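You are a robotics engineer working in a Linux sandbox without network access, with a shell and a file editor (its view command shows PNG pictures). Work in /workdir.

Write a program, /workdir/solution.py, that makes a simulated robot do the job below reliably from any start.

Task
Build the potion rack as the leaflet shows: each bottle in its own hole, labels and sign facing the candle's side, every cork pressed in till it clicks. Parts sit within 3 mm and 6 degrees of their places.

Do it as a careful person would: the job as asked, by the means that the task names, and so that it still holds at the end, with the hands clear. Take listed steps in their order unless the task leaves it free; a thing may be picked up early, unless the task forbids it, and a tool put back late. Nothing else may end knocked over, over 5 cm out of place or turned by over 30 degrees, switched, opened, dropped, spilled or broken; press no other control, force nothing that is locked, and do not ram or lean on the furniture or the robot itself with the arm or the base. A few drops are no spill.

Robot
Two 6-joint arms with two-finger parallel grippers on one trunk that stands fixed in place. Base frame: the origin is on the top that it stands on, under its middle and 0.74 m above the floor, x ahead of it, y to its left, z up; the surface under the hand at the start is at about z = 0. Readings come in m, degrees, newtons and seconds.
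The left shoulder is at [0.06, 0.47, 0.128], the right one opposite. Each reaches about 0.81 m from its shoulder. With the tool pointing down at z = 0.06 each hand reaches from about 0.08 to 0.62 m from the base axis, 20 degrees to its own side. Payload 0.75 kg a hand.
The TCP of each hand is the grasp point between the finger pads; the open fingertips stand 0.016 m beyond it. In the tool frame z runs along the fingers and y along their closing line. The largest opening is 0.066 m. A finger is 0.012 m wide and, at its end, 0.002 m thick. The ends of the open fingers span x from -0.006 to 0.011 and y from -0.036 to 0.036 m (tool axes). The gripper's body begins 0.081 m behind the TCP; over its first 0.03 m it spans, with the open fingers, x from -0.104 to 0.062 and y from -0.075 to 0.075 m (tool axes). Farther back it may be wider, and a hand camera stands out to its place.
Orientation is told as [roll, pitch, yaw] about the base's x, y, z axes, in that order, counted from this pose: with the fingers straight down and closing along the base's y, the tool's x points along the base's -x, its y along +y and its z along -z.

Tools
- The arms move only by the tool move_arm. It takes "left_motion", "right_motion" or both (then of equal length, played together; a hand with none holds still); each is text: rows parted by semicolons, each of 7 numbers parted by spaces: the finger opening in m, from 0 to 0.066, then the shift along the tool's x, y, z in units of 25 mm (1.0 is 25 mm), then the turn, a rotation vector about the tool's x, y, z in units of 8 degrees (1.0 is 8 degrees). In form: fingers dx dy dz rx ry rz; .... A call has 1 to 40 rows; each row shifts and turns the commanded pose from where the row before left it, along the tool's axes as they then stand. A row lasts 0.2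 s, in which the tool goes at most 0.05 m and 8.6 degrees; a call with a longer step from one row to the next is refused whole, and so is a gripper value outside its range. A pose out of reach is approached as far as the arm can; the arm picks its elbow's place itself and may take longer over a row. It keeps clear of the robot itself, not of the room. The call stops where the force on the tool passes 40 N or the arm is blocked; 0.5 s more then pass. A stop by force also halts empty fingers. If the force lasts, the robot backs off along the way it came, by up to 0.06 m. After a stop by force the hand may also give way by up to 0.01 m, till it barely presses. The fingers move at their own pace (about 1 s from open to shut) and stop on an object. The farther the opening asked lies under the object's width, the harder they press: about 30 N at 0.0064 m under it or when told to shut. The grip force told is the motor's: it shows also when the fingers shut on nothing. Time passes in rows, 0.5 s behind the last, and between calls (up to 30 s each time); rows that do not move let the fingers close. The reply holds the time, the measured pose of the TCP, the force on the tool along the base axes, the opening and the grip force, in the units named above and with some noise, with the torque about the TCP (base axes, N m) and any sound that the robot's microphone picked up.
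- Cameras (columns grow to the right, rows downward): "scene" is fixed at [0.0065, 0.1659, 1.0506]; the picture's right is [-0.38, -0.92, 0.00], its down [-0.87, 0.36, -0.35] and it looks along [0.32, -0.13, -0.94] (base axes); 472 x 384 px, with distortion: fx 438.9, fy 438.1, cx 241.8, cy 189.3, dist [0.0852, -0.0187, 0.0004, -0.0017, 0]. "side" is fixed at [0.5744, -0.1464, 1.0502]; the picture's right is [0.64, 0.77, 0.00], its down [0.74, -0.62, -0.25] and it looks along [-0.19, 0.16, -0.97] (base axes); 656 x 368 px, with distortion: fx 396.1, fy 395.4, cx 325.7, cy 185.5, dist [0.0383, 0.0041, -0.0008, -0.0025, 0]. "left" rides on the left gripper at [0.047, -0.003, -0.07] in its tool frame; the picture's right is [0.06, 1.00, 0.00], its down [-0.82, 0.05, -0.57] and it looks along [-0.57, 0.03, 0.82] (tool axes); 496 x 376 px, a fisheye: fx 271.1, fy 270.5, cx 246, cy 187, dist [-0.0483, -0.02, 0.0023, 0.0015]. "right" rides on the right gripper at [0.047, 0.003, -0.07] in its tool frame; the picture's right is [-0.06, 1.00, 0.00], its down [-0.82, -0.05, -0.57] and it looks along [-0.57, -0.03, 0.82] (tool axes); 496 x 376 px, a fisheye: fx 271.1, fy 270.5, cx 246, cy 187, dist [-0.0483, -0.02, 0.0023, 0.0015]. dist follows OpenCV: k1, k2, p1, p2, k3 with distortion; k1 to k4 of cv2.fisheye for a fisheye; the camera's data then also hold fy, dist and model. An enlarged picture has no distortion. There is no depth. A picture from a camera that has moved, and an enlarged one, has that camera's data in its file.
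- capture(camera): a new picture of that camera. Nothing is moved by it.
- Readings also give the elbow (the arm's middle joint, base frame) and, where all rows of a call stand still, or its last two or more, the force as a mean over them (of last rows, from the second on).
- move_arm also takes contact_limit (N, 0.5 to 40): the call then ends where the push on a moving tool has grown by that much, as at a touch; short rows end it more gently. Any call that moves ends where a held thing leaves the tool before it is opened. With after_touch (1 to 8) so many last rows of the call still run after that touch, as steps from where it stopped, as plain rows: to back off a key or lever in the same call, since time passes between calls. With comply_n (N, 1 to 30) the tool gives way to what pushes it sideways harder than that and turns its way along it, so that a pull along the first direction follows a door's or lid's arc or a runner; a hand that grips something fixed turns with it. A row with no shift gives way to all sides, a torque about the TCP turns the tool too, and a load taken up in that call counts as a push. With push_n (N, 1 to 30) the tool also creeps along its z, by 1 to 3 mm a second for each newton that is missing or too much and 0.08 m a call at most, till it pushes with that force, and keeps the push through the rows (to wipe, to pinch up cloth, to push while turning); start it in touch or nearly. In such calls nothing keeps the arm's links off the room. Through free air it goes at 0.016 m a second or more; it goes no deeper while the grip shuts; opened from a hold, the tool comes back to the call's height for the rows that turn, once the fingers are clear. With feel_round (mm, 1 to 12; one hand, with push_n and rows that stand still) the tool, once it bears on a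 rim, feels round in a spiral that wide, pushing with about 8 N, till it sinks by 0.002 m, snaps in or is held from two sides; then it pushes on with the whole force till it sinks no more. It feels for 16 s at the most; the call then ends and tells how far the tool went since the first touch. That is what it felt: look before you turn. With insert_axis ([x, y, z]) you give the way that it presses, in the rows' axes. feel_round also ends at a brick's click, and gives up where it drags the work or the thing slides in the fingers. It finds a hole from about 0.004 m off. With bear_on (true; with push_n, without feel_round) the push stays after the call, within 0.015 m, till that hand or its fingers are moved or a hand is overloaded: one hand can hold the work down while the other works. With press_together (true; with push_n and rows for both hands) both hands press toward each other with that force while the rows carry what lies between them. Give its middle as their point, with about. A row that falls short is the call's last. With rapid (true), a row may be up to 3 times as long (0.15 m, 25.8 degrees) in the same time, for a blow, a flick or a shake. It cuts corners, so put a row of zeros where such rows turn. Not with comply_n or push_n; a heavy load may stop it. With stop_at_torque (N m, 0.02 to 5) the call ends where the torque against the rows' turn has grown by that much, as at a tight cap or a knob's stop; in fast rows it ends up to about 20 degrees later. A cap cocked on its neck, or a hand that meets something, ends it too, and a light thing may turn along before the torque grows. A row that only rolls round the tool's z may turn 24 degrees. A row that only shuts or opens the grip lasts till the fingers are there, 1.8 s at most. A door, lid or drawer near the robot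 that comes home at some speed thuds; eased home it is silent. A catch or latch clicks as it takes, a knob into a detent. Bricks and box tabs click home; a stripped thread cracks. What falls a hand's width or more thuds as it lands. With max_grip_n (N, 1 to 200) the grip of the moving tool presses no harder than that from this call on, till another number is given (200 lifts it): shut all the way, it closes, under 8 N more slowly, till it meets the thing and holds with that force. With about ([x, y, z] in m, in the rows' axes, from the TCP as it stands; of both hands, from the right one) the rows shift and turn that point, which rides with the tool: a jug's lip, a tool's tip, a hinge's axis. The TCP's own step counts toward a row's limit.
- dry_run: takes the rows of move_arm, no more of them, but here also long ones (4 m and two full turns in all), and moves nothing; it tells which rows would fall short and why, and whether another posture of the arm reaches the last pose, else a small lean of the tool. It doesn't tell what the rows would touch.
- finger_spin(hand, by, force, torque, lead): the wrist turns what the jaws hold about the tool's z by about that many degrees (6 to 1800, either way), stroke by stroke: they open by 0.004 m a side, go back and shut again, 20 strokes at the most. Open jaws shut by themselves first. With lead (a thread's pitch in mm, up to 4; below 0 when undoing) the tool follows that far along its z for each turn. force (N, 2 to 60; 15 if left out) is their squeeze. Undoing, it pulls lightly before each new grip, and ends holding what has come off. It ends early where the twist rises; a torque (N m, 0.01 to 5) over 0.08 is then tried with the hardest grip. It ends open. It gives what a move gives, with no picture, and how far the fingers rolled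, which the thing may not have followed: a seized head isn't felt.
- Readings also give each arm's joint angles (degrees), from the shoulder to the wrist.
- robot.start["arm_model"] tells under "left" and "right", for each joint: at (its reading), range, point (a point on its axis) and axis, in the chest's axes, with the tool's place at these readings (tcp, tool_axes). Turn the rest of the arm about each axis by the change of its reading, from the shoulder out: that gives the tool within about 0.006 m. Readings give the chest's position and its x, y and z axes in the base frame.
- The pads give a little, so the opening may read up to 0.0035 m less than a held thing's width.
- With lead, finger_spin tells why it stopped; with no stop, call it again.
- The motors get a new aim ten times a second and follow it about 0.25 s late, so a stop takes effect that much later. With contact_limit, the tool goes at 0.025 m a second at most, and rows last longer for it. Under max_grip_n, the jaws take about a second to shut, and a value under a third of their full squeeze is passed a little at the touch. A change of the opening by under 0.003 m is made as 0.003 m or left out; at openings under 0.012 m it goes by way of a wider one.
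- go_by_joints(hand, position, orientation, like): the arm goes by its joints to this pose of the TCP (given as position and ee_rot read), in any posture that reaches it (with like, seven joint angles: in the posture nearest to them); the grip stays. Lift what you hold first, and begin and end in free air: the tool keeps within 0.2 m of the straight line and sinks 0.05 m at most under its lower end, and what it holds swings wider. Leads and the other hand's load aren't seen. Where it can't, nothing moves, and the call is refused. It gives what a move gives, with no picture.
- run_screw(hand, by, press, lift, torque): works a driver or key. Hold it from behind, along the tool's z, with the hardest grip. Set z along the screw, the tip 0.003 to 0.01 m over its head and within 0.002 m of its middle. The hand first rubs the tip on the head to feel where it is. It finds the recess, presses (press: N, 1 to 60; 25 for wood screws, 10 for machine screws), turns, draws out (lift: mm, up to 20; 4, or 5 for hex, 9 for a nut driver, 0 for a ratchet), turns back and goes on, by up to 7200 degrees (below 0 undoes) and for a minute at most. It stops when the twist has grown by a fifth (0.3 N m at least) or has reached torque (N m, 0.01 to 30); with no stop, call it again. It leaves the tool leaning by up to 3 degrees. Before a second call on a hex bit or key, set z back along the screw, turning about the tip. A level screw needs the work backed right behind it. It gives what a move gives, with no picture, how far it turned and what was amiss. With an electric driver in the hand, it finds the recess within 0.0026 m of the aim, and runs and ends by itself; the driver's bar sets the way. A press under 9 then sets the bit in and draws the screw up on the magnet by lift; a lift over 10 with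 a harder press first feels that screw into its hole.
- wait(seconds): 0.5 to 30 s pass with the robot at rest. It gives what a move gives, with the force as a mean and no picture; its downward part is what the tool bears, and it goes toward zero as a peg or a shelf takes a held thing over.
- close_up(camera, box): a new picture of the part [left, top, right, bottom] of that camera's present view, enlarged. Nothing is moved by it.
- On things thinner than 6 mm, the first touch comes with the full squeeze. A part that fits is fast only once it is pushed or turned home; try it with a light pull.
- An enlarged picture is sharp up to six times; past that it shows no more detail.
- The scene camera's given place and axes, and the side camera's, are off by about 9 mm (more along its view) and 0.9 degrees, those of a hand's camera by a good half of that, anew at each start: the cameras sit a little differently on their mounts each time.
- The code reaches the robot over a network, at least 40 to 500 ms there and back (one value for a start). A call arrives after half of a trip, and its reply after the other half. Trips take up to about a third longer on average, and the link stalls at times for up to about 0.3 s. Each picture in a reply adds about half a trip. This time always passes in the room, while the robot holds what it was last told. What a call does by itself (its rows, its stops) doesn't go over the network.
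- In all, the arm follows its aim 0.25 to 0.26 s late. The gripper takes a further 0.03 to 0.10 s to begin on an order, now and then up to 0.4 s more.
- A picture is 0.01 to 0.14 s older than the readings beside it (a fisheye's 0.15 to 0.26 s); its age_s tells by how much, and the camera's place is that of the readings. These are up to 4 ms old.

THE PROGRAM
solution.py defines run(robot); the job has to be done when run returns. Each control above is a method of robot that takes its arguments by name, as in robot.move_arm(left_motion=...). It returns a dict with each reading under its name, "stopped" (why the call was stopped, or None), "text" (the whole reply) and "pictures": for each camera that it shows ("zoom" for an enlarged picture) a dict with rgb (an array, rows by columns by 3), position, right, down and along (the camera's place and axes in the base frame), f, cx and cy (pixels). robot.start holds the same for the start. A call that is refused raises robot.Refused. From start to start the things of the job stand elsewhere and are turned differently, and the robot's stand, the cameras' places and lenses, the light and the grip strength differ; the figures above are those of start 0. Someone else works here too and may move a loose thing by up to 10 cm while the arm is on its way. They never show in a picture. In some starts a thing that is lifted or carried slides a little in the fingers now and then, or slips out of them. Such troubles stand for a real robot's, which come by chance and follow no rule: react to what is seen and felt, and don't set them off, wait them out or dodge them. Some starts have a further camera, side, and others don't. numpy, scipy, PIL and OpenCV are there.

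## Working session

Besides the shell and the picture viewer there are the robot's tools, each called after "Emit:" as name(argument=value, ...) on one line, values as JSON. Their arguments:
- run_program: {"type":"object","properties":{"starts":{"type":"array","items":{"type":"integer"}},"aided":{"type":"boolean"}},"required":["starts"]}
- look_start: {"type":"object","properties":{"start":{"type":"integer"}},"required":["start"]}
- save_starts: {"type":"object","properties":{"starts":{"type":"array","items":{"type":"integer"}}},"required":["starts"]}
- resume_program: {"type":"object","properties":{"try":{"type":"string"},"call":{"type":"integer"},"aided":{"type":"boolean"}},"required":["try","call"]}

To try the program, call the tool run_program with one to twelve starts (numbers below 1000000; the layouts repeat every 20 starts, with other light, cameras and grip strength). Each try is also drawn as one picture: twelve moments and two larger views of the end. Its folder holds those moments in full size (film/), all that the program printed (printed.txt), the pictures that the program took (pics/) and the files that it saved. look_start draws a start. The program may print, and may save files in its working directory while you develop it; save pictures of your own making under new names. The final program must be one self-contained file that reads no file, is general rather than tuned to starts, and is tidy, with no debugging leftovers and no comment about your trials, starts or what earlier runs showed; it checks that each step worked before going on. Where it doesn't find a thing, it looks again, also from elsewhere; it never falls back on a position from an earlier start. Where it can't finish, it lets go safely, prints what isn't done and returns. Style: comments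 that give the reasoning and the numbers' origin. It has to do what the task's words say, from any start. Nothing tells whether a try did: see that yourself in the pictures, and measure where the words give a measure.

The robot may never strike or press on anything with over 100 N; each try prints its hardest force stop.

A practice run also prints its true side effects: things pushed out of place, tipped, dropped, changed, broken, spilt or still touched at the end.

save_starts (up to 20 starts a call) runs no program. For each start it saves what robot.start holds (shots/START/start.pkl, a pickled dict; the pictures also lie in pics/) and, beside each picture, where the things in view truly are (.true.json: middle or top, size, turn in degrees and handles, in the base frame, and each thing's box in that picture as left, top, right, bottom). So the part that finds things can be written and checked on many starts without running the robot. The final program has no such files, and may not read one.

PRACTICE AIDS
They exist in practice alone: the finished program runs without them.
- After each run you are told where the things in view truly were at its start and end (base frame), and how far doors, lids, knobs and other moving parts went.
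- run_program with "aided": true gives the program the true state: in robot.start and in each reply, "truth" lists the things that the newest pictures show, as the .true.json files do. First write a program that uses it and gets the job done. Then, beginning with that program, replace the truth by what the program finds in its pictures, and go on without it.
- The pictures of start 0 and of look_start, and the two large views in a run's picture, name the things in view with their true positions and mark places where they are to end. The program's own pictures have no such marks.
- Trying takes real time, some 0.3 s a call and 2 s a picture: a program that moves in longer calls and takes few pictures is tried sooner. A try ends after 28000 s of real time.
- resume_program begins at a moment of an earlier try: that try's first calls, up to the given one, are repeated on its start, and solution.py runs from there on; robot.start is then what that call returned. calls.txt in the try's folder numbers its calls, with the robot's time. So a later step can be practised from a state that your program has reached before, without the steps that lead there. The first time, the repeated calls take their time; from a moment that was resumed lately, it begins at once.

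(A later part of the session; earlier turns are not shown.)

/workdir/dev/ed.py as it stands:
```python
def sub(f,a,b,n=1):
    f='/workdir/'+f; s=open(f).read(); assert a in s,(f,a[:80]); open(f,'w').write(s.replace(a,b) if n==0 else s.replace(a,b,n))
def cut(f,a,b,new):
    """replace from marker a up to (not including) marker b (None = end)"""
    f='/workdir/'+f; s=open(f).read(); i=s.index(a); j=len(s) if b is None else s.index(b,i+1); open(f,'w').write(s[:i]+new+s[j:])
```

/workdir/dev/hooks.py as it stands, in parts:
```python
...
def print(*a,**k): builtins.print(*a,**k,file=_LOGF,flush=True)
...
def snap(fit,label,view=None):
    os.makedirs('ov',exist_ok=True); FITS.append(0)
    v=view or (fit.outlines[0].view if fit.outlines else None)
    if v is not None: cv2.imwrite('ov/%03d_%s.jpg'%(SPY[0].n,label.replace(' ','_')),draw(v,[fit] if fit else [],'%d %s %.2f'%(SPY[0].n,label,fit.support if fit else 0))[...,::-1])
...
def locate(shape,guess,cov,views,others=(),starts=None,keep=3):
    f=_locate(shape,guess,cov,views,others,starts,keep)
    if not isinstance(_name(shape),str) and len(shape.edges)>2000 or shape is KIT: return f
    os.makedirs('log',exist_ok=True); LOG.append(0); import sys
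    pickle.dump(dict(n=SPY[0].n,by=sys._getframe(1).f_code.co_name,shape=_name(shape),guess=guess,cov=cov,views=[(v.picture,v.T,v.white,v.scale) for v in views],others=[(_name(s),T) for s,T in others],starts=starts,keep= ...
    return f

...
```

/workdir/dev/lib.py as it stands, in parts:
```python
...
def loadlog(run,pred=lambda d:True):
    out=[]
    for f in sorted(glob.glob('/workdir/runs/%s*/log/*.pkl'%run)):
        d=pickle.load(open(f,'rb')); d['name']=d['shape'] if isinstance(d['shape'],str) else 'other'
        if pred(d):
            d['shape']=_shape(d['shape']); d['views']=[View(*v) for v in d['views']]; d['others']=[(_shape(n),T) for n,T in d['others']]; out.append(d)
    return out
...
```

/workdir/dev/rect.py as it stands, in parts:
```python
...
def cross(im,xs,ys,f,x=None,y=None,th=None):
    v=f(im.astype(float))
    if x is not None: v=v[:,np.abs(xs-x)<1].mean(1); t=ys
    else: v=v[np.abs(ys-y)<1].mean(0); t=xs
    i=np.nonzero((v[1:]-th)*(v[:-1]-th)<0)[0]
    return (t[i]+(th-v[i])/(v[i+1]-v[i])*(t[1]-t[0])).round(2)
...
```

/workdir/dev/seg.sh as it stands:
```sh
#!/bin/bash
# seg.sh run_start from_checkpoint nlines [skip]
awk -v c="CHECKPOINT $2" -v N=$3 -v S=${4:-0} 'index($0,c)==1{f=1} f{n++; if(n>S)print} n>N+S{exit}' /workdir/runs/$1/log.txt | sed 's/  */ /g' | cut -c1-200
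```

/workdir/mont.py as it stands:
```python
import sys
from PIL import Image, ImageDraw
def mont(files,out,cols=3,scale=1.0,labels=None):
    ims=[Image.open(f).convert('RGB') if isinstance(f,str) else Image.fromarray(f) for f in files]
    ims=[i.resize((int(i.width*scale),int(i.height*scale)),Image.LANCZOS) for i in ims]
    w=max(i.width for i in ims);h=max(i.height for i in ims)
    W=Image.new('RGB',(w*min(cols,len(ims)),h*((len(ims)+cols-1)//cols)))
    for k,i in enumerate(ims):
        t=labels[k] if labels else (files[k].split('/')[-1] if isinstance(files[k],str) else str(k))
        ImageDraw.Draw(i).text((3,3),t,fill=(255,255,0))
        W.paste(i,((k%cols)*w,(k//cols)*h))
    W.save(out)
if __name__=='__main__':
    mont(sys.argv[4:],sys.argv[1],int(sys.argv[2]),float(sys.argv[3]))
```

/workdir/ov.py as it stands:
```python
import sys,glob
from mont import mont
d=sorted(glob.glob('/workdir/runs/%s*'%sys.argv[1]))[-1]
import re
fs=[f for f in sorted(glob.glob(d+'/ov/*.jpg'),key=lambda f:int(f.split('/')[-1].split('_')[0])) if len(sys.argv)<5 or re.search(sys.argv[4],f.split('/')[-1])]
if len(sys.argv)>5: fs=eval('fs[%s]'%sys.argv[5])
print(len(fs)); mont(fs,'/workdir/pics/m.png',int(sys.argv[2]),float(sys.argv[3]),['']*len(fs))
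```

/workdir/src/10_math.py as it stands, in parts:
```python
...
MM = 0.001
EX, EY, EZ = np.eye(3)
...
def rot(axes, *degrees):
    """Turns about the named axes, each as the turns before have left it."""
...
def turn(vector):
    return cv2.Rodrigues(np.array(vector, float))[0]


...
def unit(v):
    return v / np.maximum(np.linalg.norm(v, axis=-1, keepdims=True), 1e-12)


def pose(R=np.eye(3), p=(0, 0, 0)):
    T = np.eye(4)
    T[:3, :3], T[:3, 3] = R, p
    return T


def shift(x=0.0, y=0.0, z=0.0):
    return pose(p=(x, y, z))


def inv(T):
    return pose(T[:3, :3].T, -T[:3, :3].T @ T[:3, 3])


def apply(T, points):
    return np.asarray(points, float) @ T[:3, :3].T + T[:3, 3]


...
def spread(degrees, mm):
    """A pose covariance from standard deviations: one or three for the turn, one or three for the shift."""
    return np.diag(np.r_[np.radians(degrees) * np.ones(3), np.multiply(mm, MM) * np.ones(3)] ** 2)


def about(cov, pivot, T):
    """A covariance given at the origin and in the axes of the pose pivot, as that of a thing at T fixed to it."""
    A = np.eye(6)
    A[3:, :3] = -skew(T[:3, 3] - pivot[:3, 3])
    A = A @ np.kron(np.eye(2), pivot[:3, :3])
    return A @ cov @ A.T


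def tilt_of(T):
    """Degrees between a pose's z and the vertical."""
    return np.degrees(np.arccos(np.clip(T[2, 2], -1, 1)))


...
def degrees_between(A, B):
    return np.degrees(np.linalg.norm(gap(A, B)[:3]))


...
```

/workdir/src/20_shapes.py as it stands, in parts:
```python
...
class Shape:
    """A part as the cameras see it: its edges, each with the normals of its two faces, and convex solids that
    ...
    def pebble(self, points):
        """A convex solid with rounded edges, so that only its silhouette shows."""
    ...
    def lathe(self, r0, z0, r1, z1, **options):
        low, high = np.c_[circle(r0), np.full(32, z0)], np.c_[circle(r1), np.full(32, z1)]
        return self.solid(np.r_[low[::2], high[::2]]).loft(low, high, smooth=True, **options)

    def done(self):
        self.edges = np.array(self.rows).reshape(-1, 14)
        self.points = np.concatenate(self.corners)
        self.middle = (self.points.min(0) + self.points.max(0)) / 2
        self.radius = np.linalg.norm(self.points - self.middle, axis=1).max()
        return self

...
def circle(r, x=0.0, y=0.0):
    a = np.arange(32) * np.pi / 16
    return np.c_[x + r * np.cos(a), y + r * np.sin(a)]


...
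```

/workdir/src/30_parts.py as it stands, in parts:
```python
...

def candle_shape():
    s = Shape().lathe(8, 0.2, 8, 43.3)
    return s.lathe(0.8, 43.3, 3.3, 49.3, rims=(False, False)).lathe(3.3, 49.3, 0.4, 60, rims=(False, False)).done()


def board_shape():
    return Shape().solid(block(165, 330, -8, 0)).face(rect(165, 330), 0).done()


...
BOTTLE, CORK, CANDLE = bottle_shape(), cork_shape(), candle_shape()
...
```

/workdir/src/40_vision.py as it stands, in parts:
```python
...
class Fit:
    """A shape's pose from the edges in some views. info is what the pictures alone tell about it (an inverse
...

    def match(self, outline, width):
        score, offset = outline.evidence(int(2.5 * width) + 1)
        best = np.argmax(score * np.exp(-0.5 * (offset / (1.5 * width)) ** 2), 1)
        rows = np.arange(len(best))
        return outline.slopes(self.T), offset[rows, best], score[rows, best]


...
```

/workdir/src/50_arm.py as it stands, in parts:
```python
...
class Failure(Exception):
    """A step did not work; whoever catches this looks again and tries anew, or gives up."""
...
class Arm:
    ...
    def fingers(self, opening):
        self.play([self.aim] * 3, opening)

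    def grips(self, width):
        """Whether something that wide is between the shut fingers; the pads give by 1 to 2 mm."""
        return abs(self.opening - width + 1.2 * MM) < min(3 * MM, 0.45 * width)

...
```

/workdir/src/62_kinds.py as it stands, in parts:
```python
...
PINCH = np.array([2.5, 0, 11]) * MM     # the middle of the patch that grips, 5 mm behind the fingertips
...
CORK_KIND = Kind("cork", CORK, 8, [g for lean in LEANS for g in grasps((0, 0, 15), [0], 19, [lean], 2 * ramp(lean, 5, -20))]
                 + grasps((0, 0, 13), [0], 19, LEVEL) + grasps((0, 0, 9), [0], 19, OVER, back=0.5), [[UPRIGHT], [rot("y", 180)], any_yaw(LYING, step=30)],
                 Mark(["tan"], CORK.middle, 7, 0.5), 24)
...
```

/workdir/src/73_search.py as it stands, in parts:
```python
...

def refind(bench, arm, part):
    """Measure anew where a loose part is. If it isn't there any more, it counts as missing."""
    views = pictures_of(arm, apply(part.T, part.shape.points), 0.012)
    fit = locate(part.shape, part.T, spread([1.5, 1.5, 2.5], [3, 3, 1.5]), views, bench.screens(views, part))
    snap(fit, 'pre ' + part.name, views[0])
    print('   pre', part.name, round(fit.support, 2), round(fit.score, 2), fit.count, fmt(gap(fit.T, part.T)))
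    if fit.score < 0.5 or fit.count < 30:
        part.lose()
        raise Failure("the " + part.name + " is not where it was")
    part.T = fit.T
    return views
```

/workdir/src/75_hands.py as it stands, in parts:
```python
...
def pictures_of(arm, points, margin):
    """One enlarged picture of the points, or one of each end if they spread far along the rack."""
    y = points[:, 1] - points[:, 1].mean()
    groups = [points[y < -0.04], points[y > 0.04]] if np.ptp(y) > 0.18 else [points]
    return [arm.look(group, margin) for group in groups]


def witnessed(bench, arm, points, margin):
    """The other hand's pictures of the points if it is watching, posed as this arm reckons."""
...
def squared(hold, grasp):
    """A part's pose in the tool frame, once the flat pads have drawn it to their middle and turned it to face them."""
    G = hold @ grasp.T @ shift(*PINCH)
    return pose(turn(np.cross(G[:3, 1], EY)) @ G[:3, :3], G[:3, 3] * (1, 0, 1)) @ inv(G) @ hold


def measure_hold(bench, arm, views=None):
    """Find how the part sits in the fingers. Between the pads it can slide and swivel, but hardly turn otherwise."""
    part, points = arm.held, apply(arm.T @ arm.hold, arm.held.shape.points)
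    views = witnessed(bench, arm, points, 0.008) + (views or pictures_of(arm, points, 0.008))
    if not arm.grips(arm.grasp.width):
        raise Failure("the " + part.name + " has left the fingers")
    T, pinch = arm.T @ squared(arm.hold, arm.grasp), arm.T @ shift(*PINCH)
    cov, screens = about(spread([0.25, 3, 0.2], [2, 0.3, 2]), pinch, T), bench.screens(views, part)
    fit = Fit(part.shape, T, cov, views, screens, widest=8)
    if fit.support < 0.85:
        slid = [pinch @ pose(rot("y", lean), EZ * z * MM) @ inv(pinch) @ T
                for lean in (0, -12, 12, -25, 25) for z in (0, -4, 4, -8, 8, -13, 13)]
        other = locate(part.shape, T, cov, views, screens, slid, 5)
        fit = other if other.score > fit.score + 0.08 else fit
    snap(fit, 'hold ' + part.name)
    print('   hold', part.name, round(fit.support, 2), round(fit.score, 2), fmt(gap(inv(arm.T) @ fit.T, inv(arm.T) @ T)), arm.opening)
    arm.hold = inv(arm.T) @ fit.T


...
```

```bash
cd /workdir; dev/seg.sh 055_start1 sign 40 | grep -v "tone\|strokes\|   rack\|wriggle" | cut -c1-170
```

```text
CHECKPOINT sign call 1413
plan candle 11.4 [('right', [-0.0, -52.0], 1.8, 2.3, [266.0, -210.0, 8.0], 0), ('right', [-0.0, -20.0], 0.4, 0.9, [307.0, -77.0, 12.0], 0)]
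 [1415] TRUTH potions sign [348.0, -14.0, 132.0] -90.0 0
 pre candle 0.95 0.82 244 [-0.16 0.38 -0.41 1.03 -0.58 0.74]
 at grasp [ 0.36 0.05 0.27 1.05 0.28 -1.42] 5 [ 0.16 -0.11 0.15 -0.85 0.18 -0.9 ]
 hold candle 0.86 0.76 [-0.24 0.59 0.2 -0.17 0.16 0.53] 0.0145
plan candle 9.63 [('right', [-0.0, -52.0], 0.0, 2.4, [266.0, -210.0, 8.0], 0), ('right', [-0.0, -20.0], 0.4, 0.9, [307.0, -77.0, 12.0], 0)]
 hold candle 0.93 0.77 [-0.11 -2.68 0.08 -0.43 0.08 0.03] 0.0145
 lined 6 sink [0.5 0.3 1.4] [0.6 0.2 1.4] [0.6 0.2 1.3] [0.8 0.2 1.5] [-4.4 -2.3 17.6]
 pre candle 0.95 0.86 243 [ 0.16 -0.16 0.88 1.23 0.91 1.26]
plan candle 4.27 [('right', [-0.0, 20.0], 0.4, 0.9, [307.0, -77.0, 12.0], 0)]
 pre candle 1.0 0.98 81 [ 0.08 -0.14 0.04 -0.42 -0.31 -1.96]
 at grasp [-0. -0.21 -0.34 0.78 0.96 1.38] 1 [-0. -0.21 -0.24 0.58 0.97 0.78]
 hold candle 0.98 0.92 [ 0. -11.54 0. -8.52 0.02 -3.14] 0.0145
plan candle 6.65 [('right', [0.0, 31.0], 0.0, 3.7, [307.0, -77.0, 12.0], 0)]
 rack right 0.84 [ 0.02 -0.1 0.01 1.53 -0.34 -0.16]
 hold candle 0.96 0.92 [-0.01 -0.06 -0. 0.04 -0.08 -0.27] 0.0145
 [1463] TRUTH potions sign [348.0, -6.0, 132.0] -90.0 0
 [1467] TRUTH potions sign [351.0, -11.0, 133.0] -89.0 2
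 lined 12 sink [0.2 0.7 3.6] [0.9 0.4 3.7] [ 0.7 -0.6 0.4] [ 0.4 -1.8 -4. ] [ 0.4 -2.8 -8.3] [-1.8 -3.5 0. ]
 hold candle 0.49 0.45 [ 0.07 23.55 -0.03 14.33 0.45 -7.11] 0.0145
 in [ 5.71 -22.32 -0.32 8.98 -1.02 5.12]
 rack right 0.42 [-0.11 0.2 1.2 2.86 2.37 0.77]
 hold candle 0.74 0.66 [ 0.08 30.66 0.02 11.96 -0.26 2.61] 0.0145
 [1487] TRUTH rack end [357.0, 90.0, 77.0] -89.0 12
 [1487] TRUTH potion bottle [353.0, 58.0, 54.0] -88.0 0
 [1487] TRUTH potion bottle [355.0, 12.0, 54.0] -88.0 0
 [1487] TRUTH potions sign [370.0, -1.0, 134.0] -88.0 14
 [1487] TRUTH cork stopper [355.0, 12.0, 89.0] -178.0 0
 [1487] TRUTH cork stopper [354.0, 58.0, 89.0] 170.0 0
 [1490] STOP stopped in row 1 (right hand): the force on the tool passed its limit at 41 N (the readings are from after the stop); the commanded pose is now the me
 [1490] ['stops so far: 1, the hardest at 41 N']
 [1491] ['stops so far: 1, the hardest at 41 N']
 [1492] ['stops so far: 1, the hardest at 41 N']
 [1493] ['stops so far: 1, the hardest at 41 N']
 [1494] STOP stopped in row 1 (right hand): the force on the tool passed its limit at 42 N (the readings are from after the stop); the commanded pose is now the me
 [1494] ['stops so far: 2, the hardest at 42 N']
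 [1495] ['stops so far: 2, the hardest at 42 N']
 [1496] ['stops so far: 2, the hardest at 42 N']
 [1497] ['stops so far: 2, the hardest at 42 N']
 [1498] STOP stopped in row 1 (right hand): the force on the tool passed its limit at 43 N (the readings are from after the stop); the commanded pose is now the me
```

```bash
cd /workdir; python3 ov.py 055_start1 4 0.8 'candle' '-60:' >/dev/null; ls runs/055_start1/ov | grep candle | sort -n | head -14; python3 ov.py 055_start1 4 0.7 '^14[1-7].*candle'
```

```text
160_inspect_candle.jpg
1417_pre_candle.jpg
1428_hold_candle.jpg
1432_hold_candle.jpg
1446_pre_candle.jpg
1449_pre_candle.jpg
1456_hold_candle.jpg
1462_hold_candle.jpg
1481_hold_candle.jpg
1486_hold_candle.jpg
1577_hold_candle.jpg
1604_hold_candle.jpg
1615_hold_candle.jpg
1641_pre_candle.jpg
0Traceback (most recent call last):
  File "/workdir/ov.py", line 7, in <module>
    print(len(fs)); mont(fs,'/workdir/pics/m.png',int(sys.argv[2]),float(sys.argv[3]),['']*len(fs))
                    ~~~~^^^^^^^^^^^^^^^^^^^^^^^^^^^^^^^^^^^^^^^^^^^^^^^^^^^^^^^^^^^^^^^^^^^^^^^^^^^
  File "/workdir/mont.py", line 6, in mont
    w=max(i.width for i in ims);h=max(i.height for i in ims)
ValueError: max() iterable argument is empty
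```

View /workdir/pics/m.png

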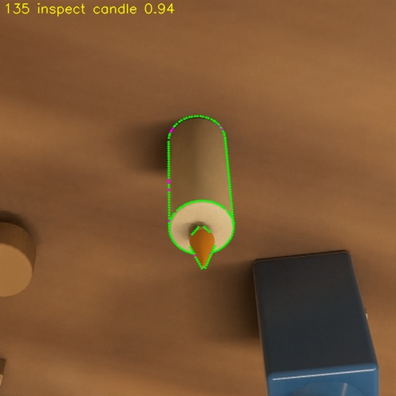

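```bash
cd /workdir; sed -i "s#^d=sorted(glob.glob('/workdir/runs/%s\*'%sys.argv\[1\]))\[-1\]#d=(glob.glob('/workdir/runs/'+sys.argv[1]) or sorted(glob.glob('/workdir/runs/%s*'%sys.argv[1])))[-1]#" ov.py; sed -i "s#glob.glob('/workdir/runs/%s\*/log/\*.pkl'%run)#glob.glob('/workdir/runs/%s/log/*.pkl'%run)#" dev/lib.py; python3 ov.py 055_start1 4 0.65 '^14[1-7].*candle'
```

```text
7
```

View /workdir/pics/m.png

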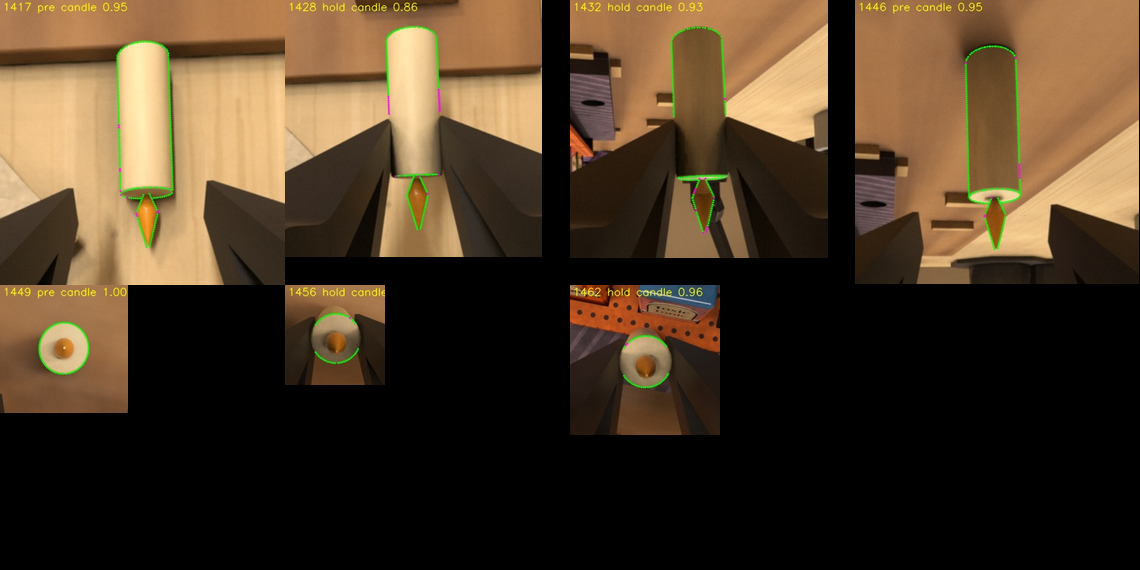

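```bash
cd /workdir; cat > dev/r6.py <<'EOF'
import re,sys,glob
import numpy as np
for d in sorted(glob.glob('/workdir/runs/%s_*'%sys.argv[1]),key=lambda d:int(d.split('start')[-1])):
    L=open(d+'/log.txt').read().split('\n'); out=[]
    for i,l in enumerate(L):
        m=re.match(r'   hold (.*?) ([0-9.]+) ([0-9.]+) \[(.*?)\] ([0-9.]+)',l)
        if m:
            v=np.array(m.group(4).split(),float)
            if abs(v[1])>2.5 or np.linalg.norm(v[3:])>2.5:
                prev=[x.split()[0] for x in L[max(0,i-3):i] if x.strip()]
                out.append('%s %s %s/%s sw%.0f x%.1f z%.1f after %s'%(d.split('start')[-1],m.group(1)[:8],m.group(2),m.group(3),v[1],v[3],v[5],prev[-1]))
        if 'left the tool' in l or 'thud' in l: out.append(l[:100])
    print('\n'.join(out[:int(sys.argv[2])]))
EOF
python3 dev/r6.py 055 7
```

```text
0 blue bot 0.86/0.79 sw0 x-2.5 z10.8 after at
0 cork of  1.0/0.96 sw3 x0.5 z0.6 after at
0 cork of  0.99/0.97 sw-3 x0.2 z-1.8 after rack
0 cork of  1.0/0.99 sw5 x0.2 z1.0 after rack
0 cork of  1.0/0.91 sw-8 x-2.0 z0.1 after at
0 cork of  0.82/0.78 sw5 x1.1 z1.0 after rack
1 green bo 0.79/0.7 sw-28 x-23.2 z-9.1 after rack
1 green bo 0.81/0.71 sw2 x1.4 z2.2 after rack
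1 green bo 0.73/0.67 sw4 x4.6 z1.5 after rack
1 blue bot 0.78/0.74 sw0 x0.4 z3.4 after rack
1 cork of  0.9/0.87 sw4 x0.4 z0.7 after at
1 cork of  0.98/0.96 sw-4 x0.0 z-1.7 after rack
1 cork of  0.65/0.66 sw-2 x-2.3 z2.5 after at
2 cork of  1.0/0.96 sw3 x0.6 z0.7 after at
2 cork of  0.95/0.92 sw-3 x-0.2 z-1.6 after rack
2 cork of  0.78/0.77 sw-7 x-1.3 z0.9 after at
2 cork of  1.0/0.91 sw7 x2.2 z-1.2 after lined
2 cork of  0.97/0.83 sw5 x0.6 z0.9 after at
2 sign 0.83/0.81 sw1 x-1.0 z2.7 after rack
3 left end 0.87/0.8 sw0 x0.5 z3.2 after rack
3 green bo 0.26/0.32 sw-1 x3.7 z-6.6 after rack
   [368] ['heard: thud']
3 green bo 0.48/0.47 sw25 x15.6 z-17.1 after lined
4 green bo 0.91/0.79 sw-23 x-13.4 z-7.9 after rack
4 cork of  0.99/0.87 sw-3 x-1.4 z1.6 after at
4 cork of  0.81/0.76 sw5 x0.8 z-0.3 after rack
5 cork of  0.78/0.75 sw-11 x-2.1 z0.9 after at
5 cork of  0.92/0.8 sw3 x0.1 z0.8 after rack
5 cork of  1.0/0.89 sw7 x1.6 z-1.9 after sink
6 cork of  0.96/0.91 sw4 x0.4 z0.4 after at
6 cork of  0.96/0.93 sw-3 x-0.1 z-1.3 after rack
6 cork of  0.94/0.89 sw3 x0.2 z0.2 after at
6 cork of  0.95/0.82 sw-10 x-1.6 z-1.2 after at
6 cork of  0.8/0.78 sw7 x0.8 z0.8 after rack
8 green bo 0.82/0.68 sw-26 x-20.4 z-7.3 after rack
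8 green bo 0.72/0.6 sw5 x4.5 z2.9 after rack
8 blue bot 0.22/0.17 sw27 x25.1 z-12.7 after lined
8 blue bot 0.44/0.41 sw3 x3.0 z-2.2 after [970]
8 blue bot 0.81/0.76 sw2 x2.5 z-0.6 after [1067]
9 right en 0.79/0.69 sw0 x1.0 z-4.8 after at
9 right en 0.86/0.76 sw0 x-1.1 z5.8 after rack
9 cork of  1.0/0.99 sw3 x0.4 z0.9 after at
9 cork of  1.0/0.98 sw-3 x0.0 z-1.2 after rack
9 cork of  0.71/0.7 sw-0 x-2.2 z1.4 after at
9 cork of  0.78/0.7 sw32 x7.6 z-10.3 after sink
9 cork of  0.7/0.64 sw10 x-0.2 z6.0 after [958]
10 shelf 0.42/0.39 sw1 x-1.2 z4.2 after rack
10 shelf 0.92/0.87 sw-1 x1.1 z-4.6 after sink
10 shelf 0.93/0.87 sw-0 x-0.2 z-2.7 after lined
10 green bo 0.42/0.4 sw26 x17.0 z-15.1 after [426]
```

```bash
cd /workdir/dev; cat > p1.py <<'EOF'
from ed import *
cut('src/30_parts.py','def candle_shape','def board_shape','''def candle_shape():
    flame = np.concatenate([np.c_[circle(r)[::2], [z] * 16] for r, z in ((0.8, 43.3), (3.3, 49.3), (0.4, 60))])
    return Shape().lathe(8, 0.2, 8, 43.3).pebble(flame).done()


''')
cut('src/75_hands.py','def measure_hold','    snap(fit','''def measure_hold(bench, arm, views=None):
    """Find how the part sits in the fingers. Mostly it has stayed as it was or slid down a little; between the pads it
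    can also swivel, but hardly turn otherwise."""
    part, points = arm.held, apply(arm.T @ arm.hold, arm.held.shape.points)
    views = witnessed(bench, arm, points, 0.008) + (views or pictures_of(arm, points, 0.008))
    if not arm.grips(arm.grasp.width):
        raise Failure("the " + part.name + " has left the fingers")
    T, pinch, screens = arm.T @ squared(arm.hold, arm.grasp), arm.T @ shift(*PINCH), bench.screens(views, part)
    cov = about(spread([0.25, 1, 0.2], [0.8, 0.3, 0.8]), pinch, T) + spread(0, [0, 0, 2])
    fit = Fit(part.shape, T, cov, views, screens, widest=8)
    if fit.support < 0.85:
        slid = [pinch @ pose(rot("y", lean), EZ * z * MM) @ inv(pinch) @ T
                for lean in (0, -6, 6, -14, 14, -25, 25) for z in (0, -4, 4, -8, 8, -13, 13)]
        other = locate(part.shape, T, about(spread([0.25, 3, 0.2], [2, 0.3, 2]), pinch, T), views, screens, slid, 5)
        if other.score > fit.score + 0.08 and other.length_found() > fit.length_found():
            fit = other
''')
sub('src/40_vision.py','''    def match(self, outline, width):''','''    def length_found(self):
        return self.support * sum(outline.length for outline in self.outlines)

    def match(self, outline, width):''')
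sub('src/73_search.py','''def refind(bench, arm, part):''','''def levelled(T, kind):
    """The nearest pose in which a part rests square on a flat top."""
    up = T[2, :3]
    ups = np.r_[np.eye(3), -np.eye(3)] if not kind.round else np.array([EZ, -EZ, unit(up * (1, 1, 0))])
    middle = T @ shift(*kind.shape.middle)
    return middle @ pose(turn(np.cross(ups[np.argmax(ups @ up)], up))) @ inv(middle) @ T


def refind(bench, arm, part):''')
sub('src/73_search.py','''    fit = locate(part.shape, part.T, spread([1.5, 1.5, 2.5], [3, 3, 1.5]), views, bench.screens(views, part))
''','''    screens, level = bench.screens(views, part), levelled(part.T, part.kind)
    fit = locate(part.shape, part.T, spread([1.5, 1.5, 2.5], [3, 3, 1.5]), views, screens)
    if part.kind.round and degrees_between(level, part.T) < 5:      # so small a thing shows its tilt poorly
        fit = max(Fit(part.shape, level, spread(0.3, [4, 4, 0.8]), views, screens, fit.T), fit,
                  key=lambda f: f.score - 0.08 * (f is fit))
''')
EOF
python3 p1.py; cd ..; python3 build.py hooks.py; python3 - <<'EOF'
import sys; sys.path.insert(0,'dev')
from lib import *
T=pose(rot('zy',30,3),(0.3,0.1,0.01)); print(tilt_of(levelled(T,CORK_KIND)),levelled(T,CORK_KIND)[:3,3])
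T=pose(rot('zyz',30,87,40),(0.3,0.1,0.01)); print(tilt_of(levelled(T,CORK_KIND)),levelled(T,CORK_KIND)[:3,3], len(CANDLE.edges))
EOF
```

```text
0.0013705909980175706 [0.3004 0.1002 0.01  ]
89.99862940950203 [0.3    0.1    0.0105] 176
```

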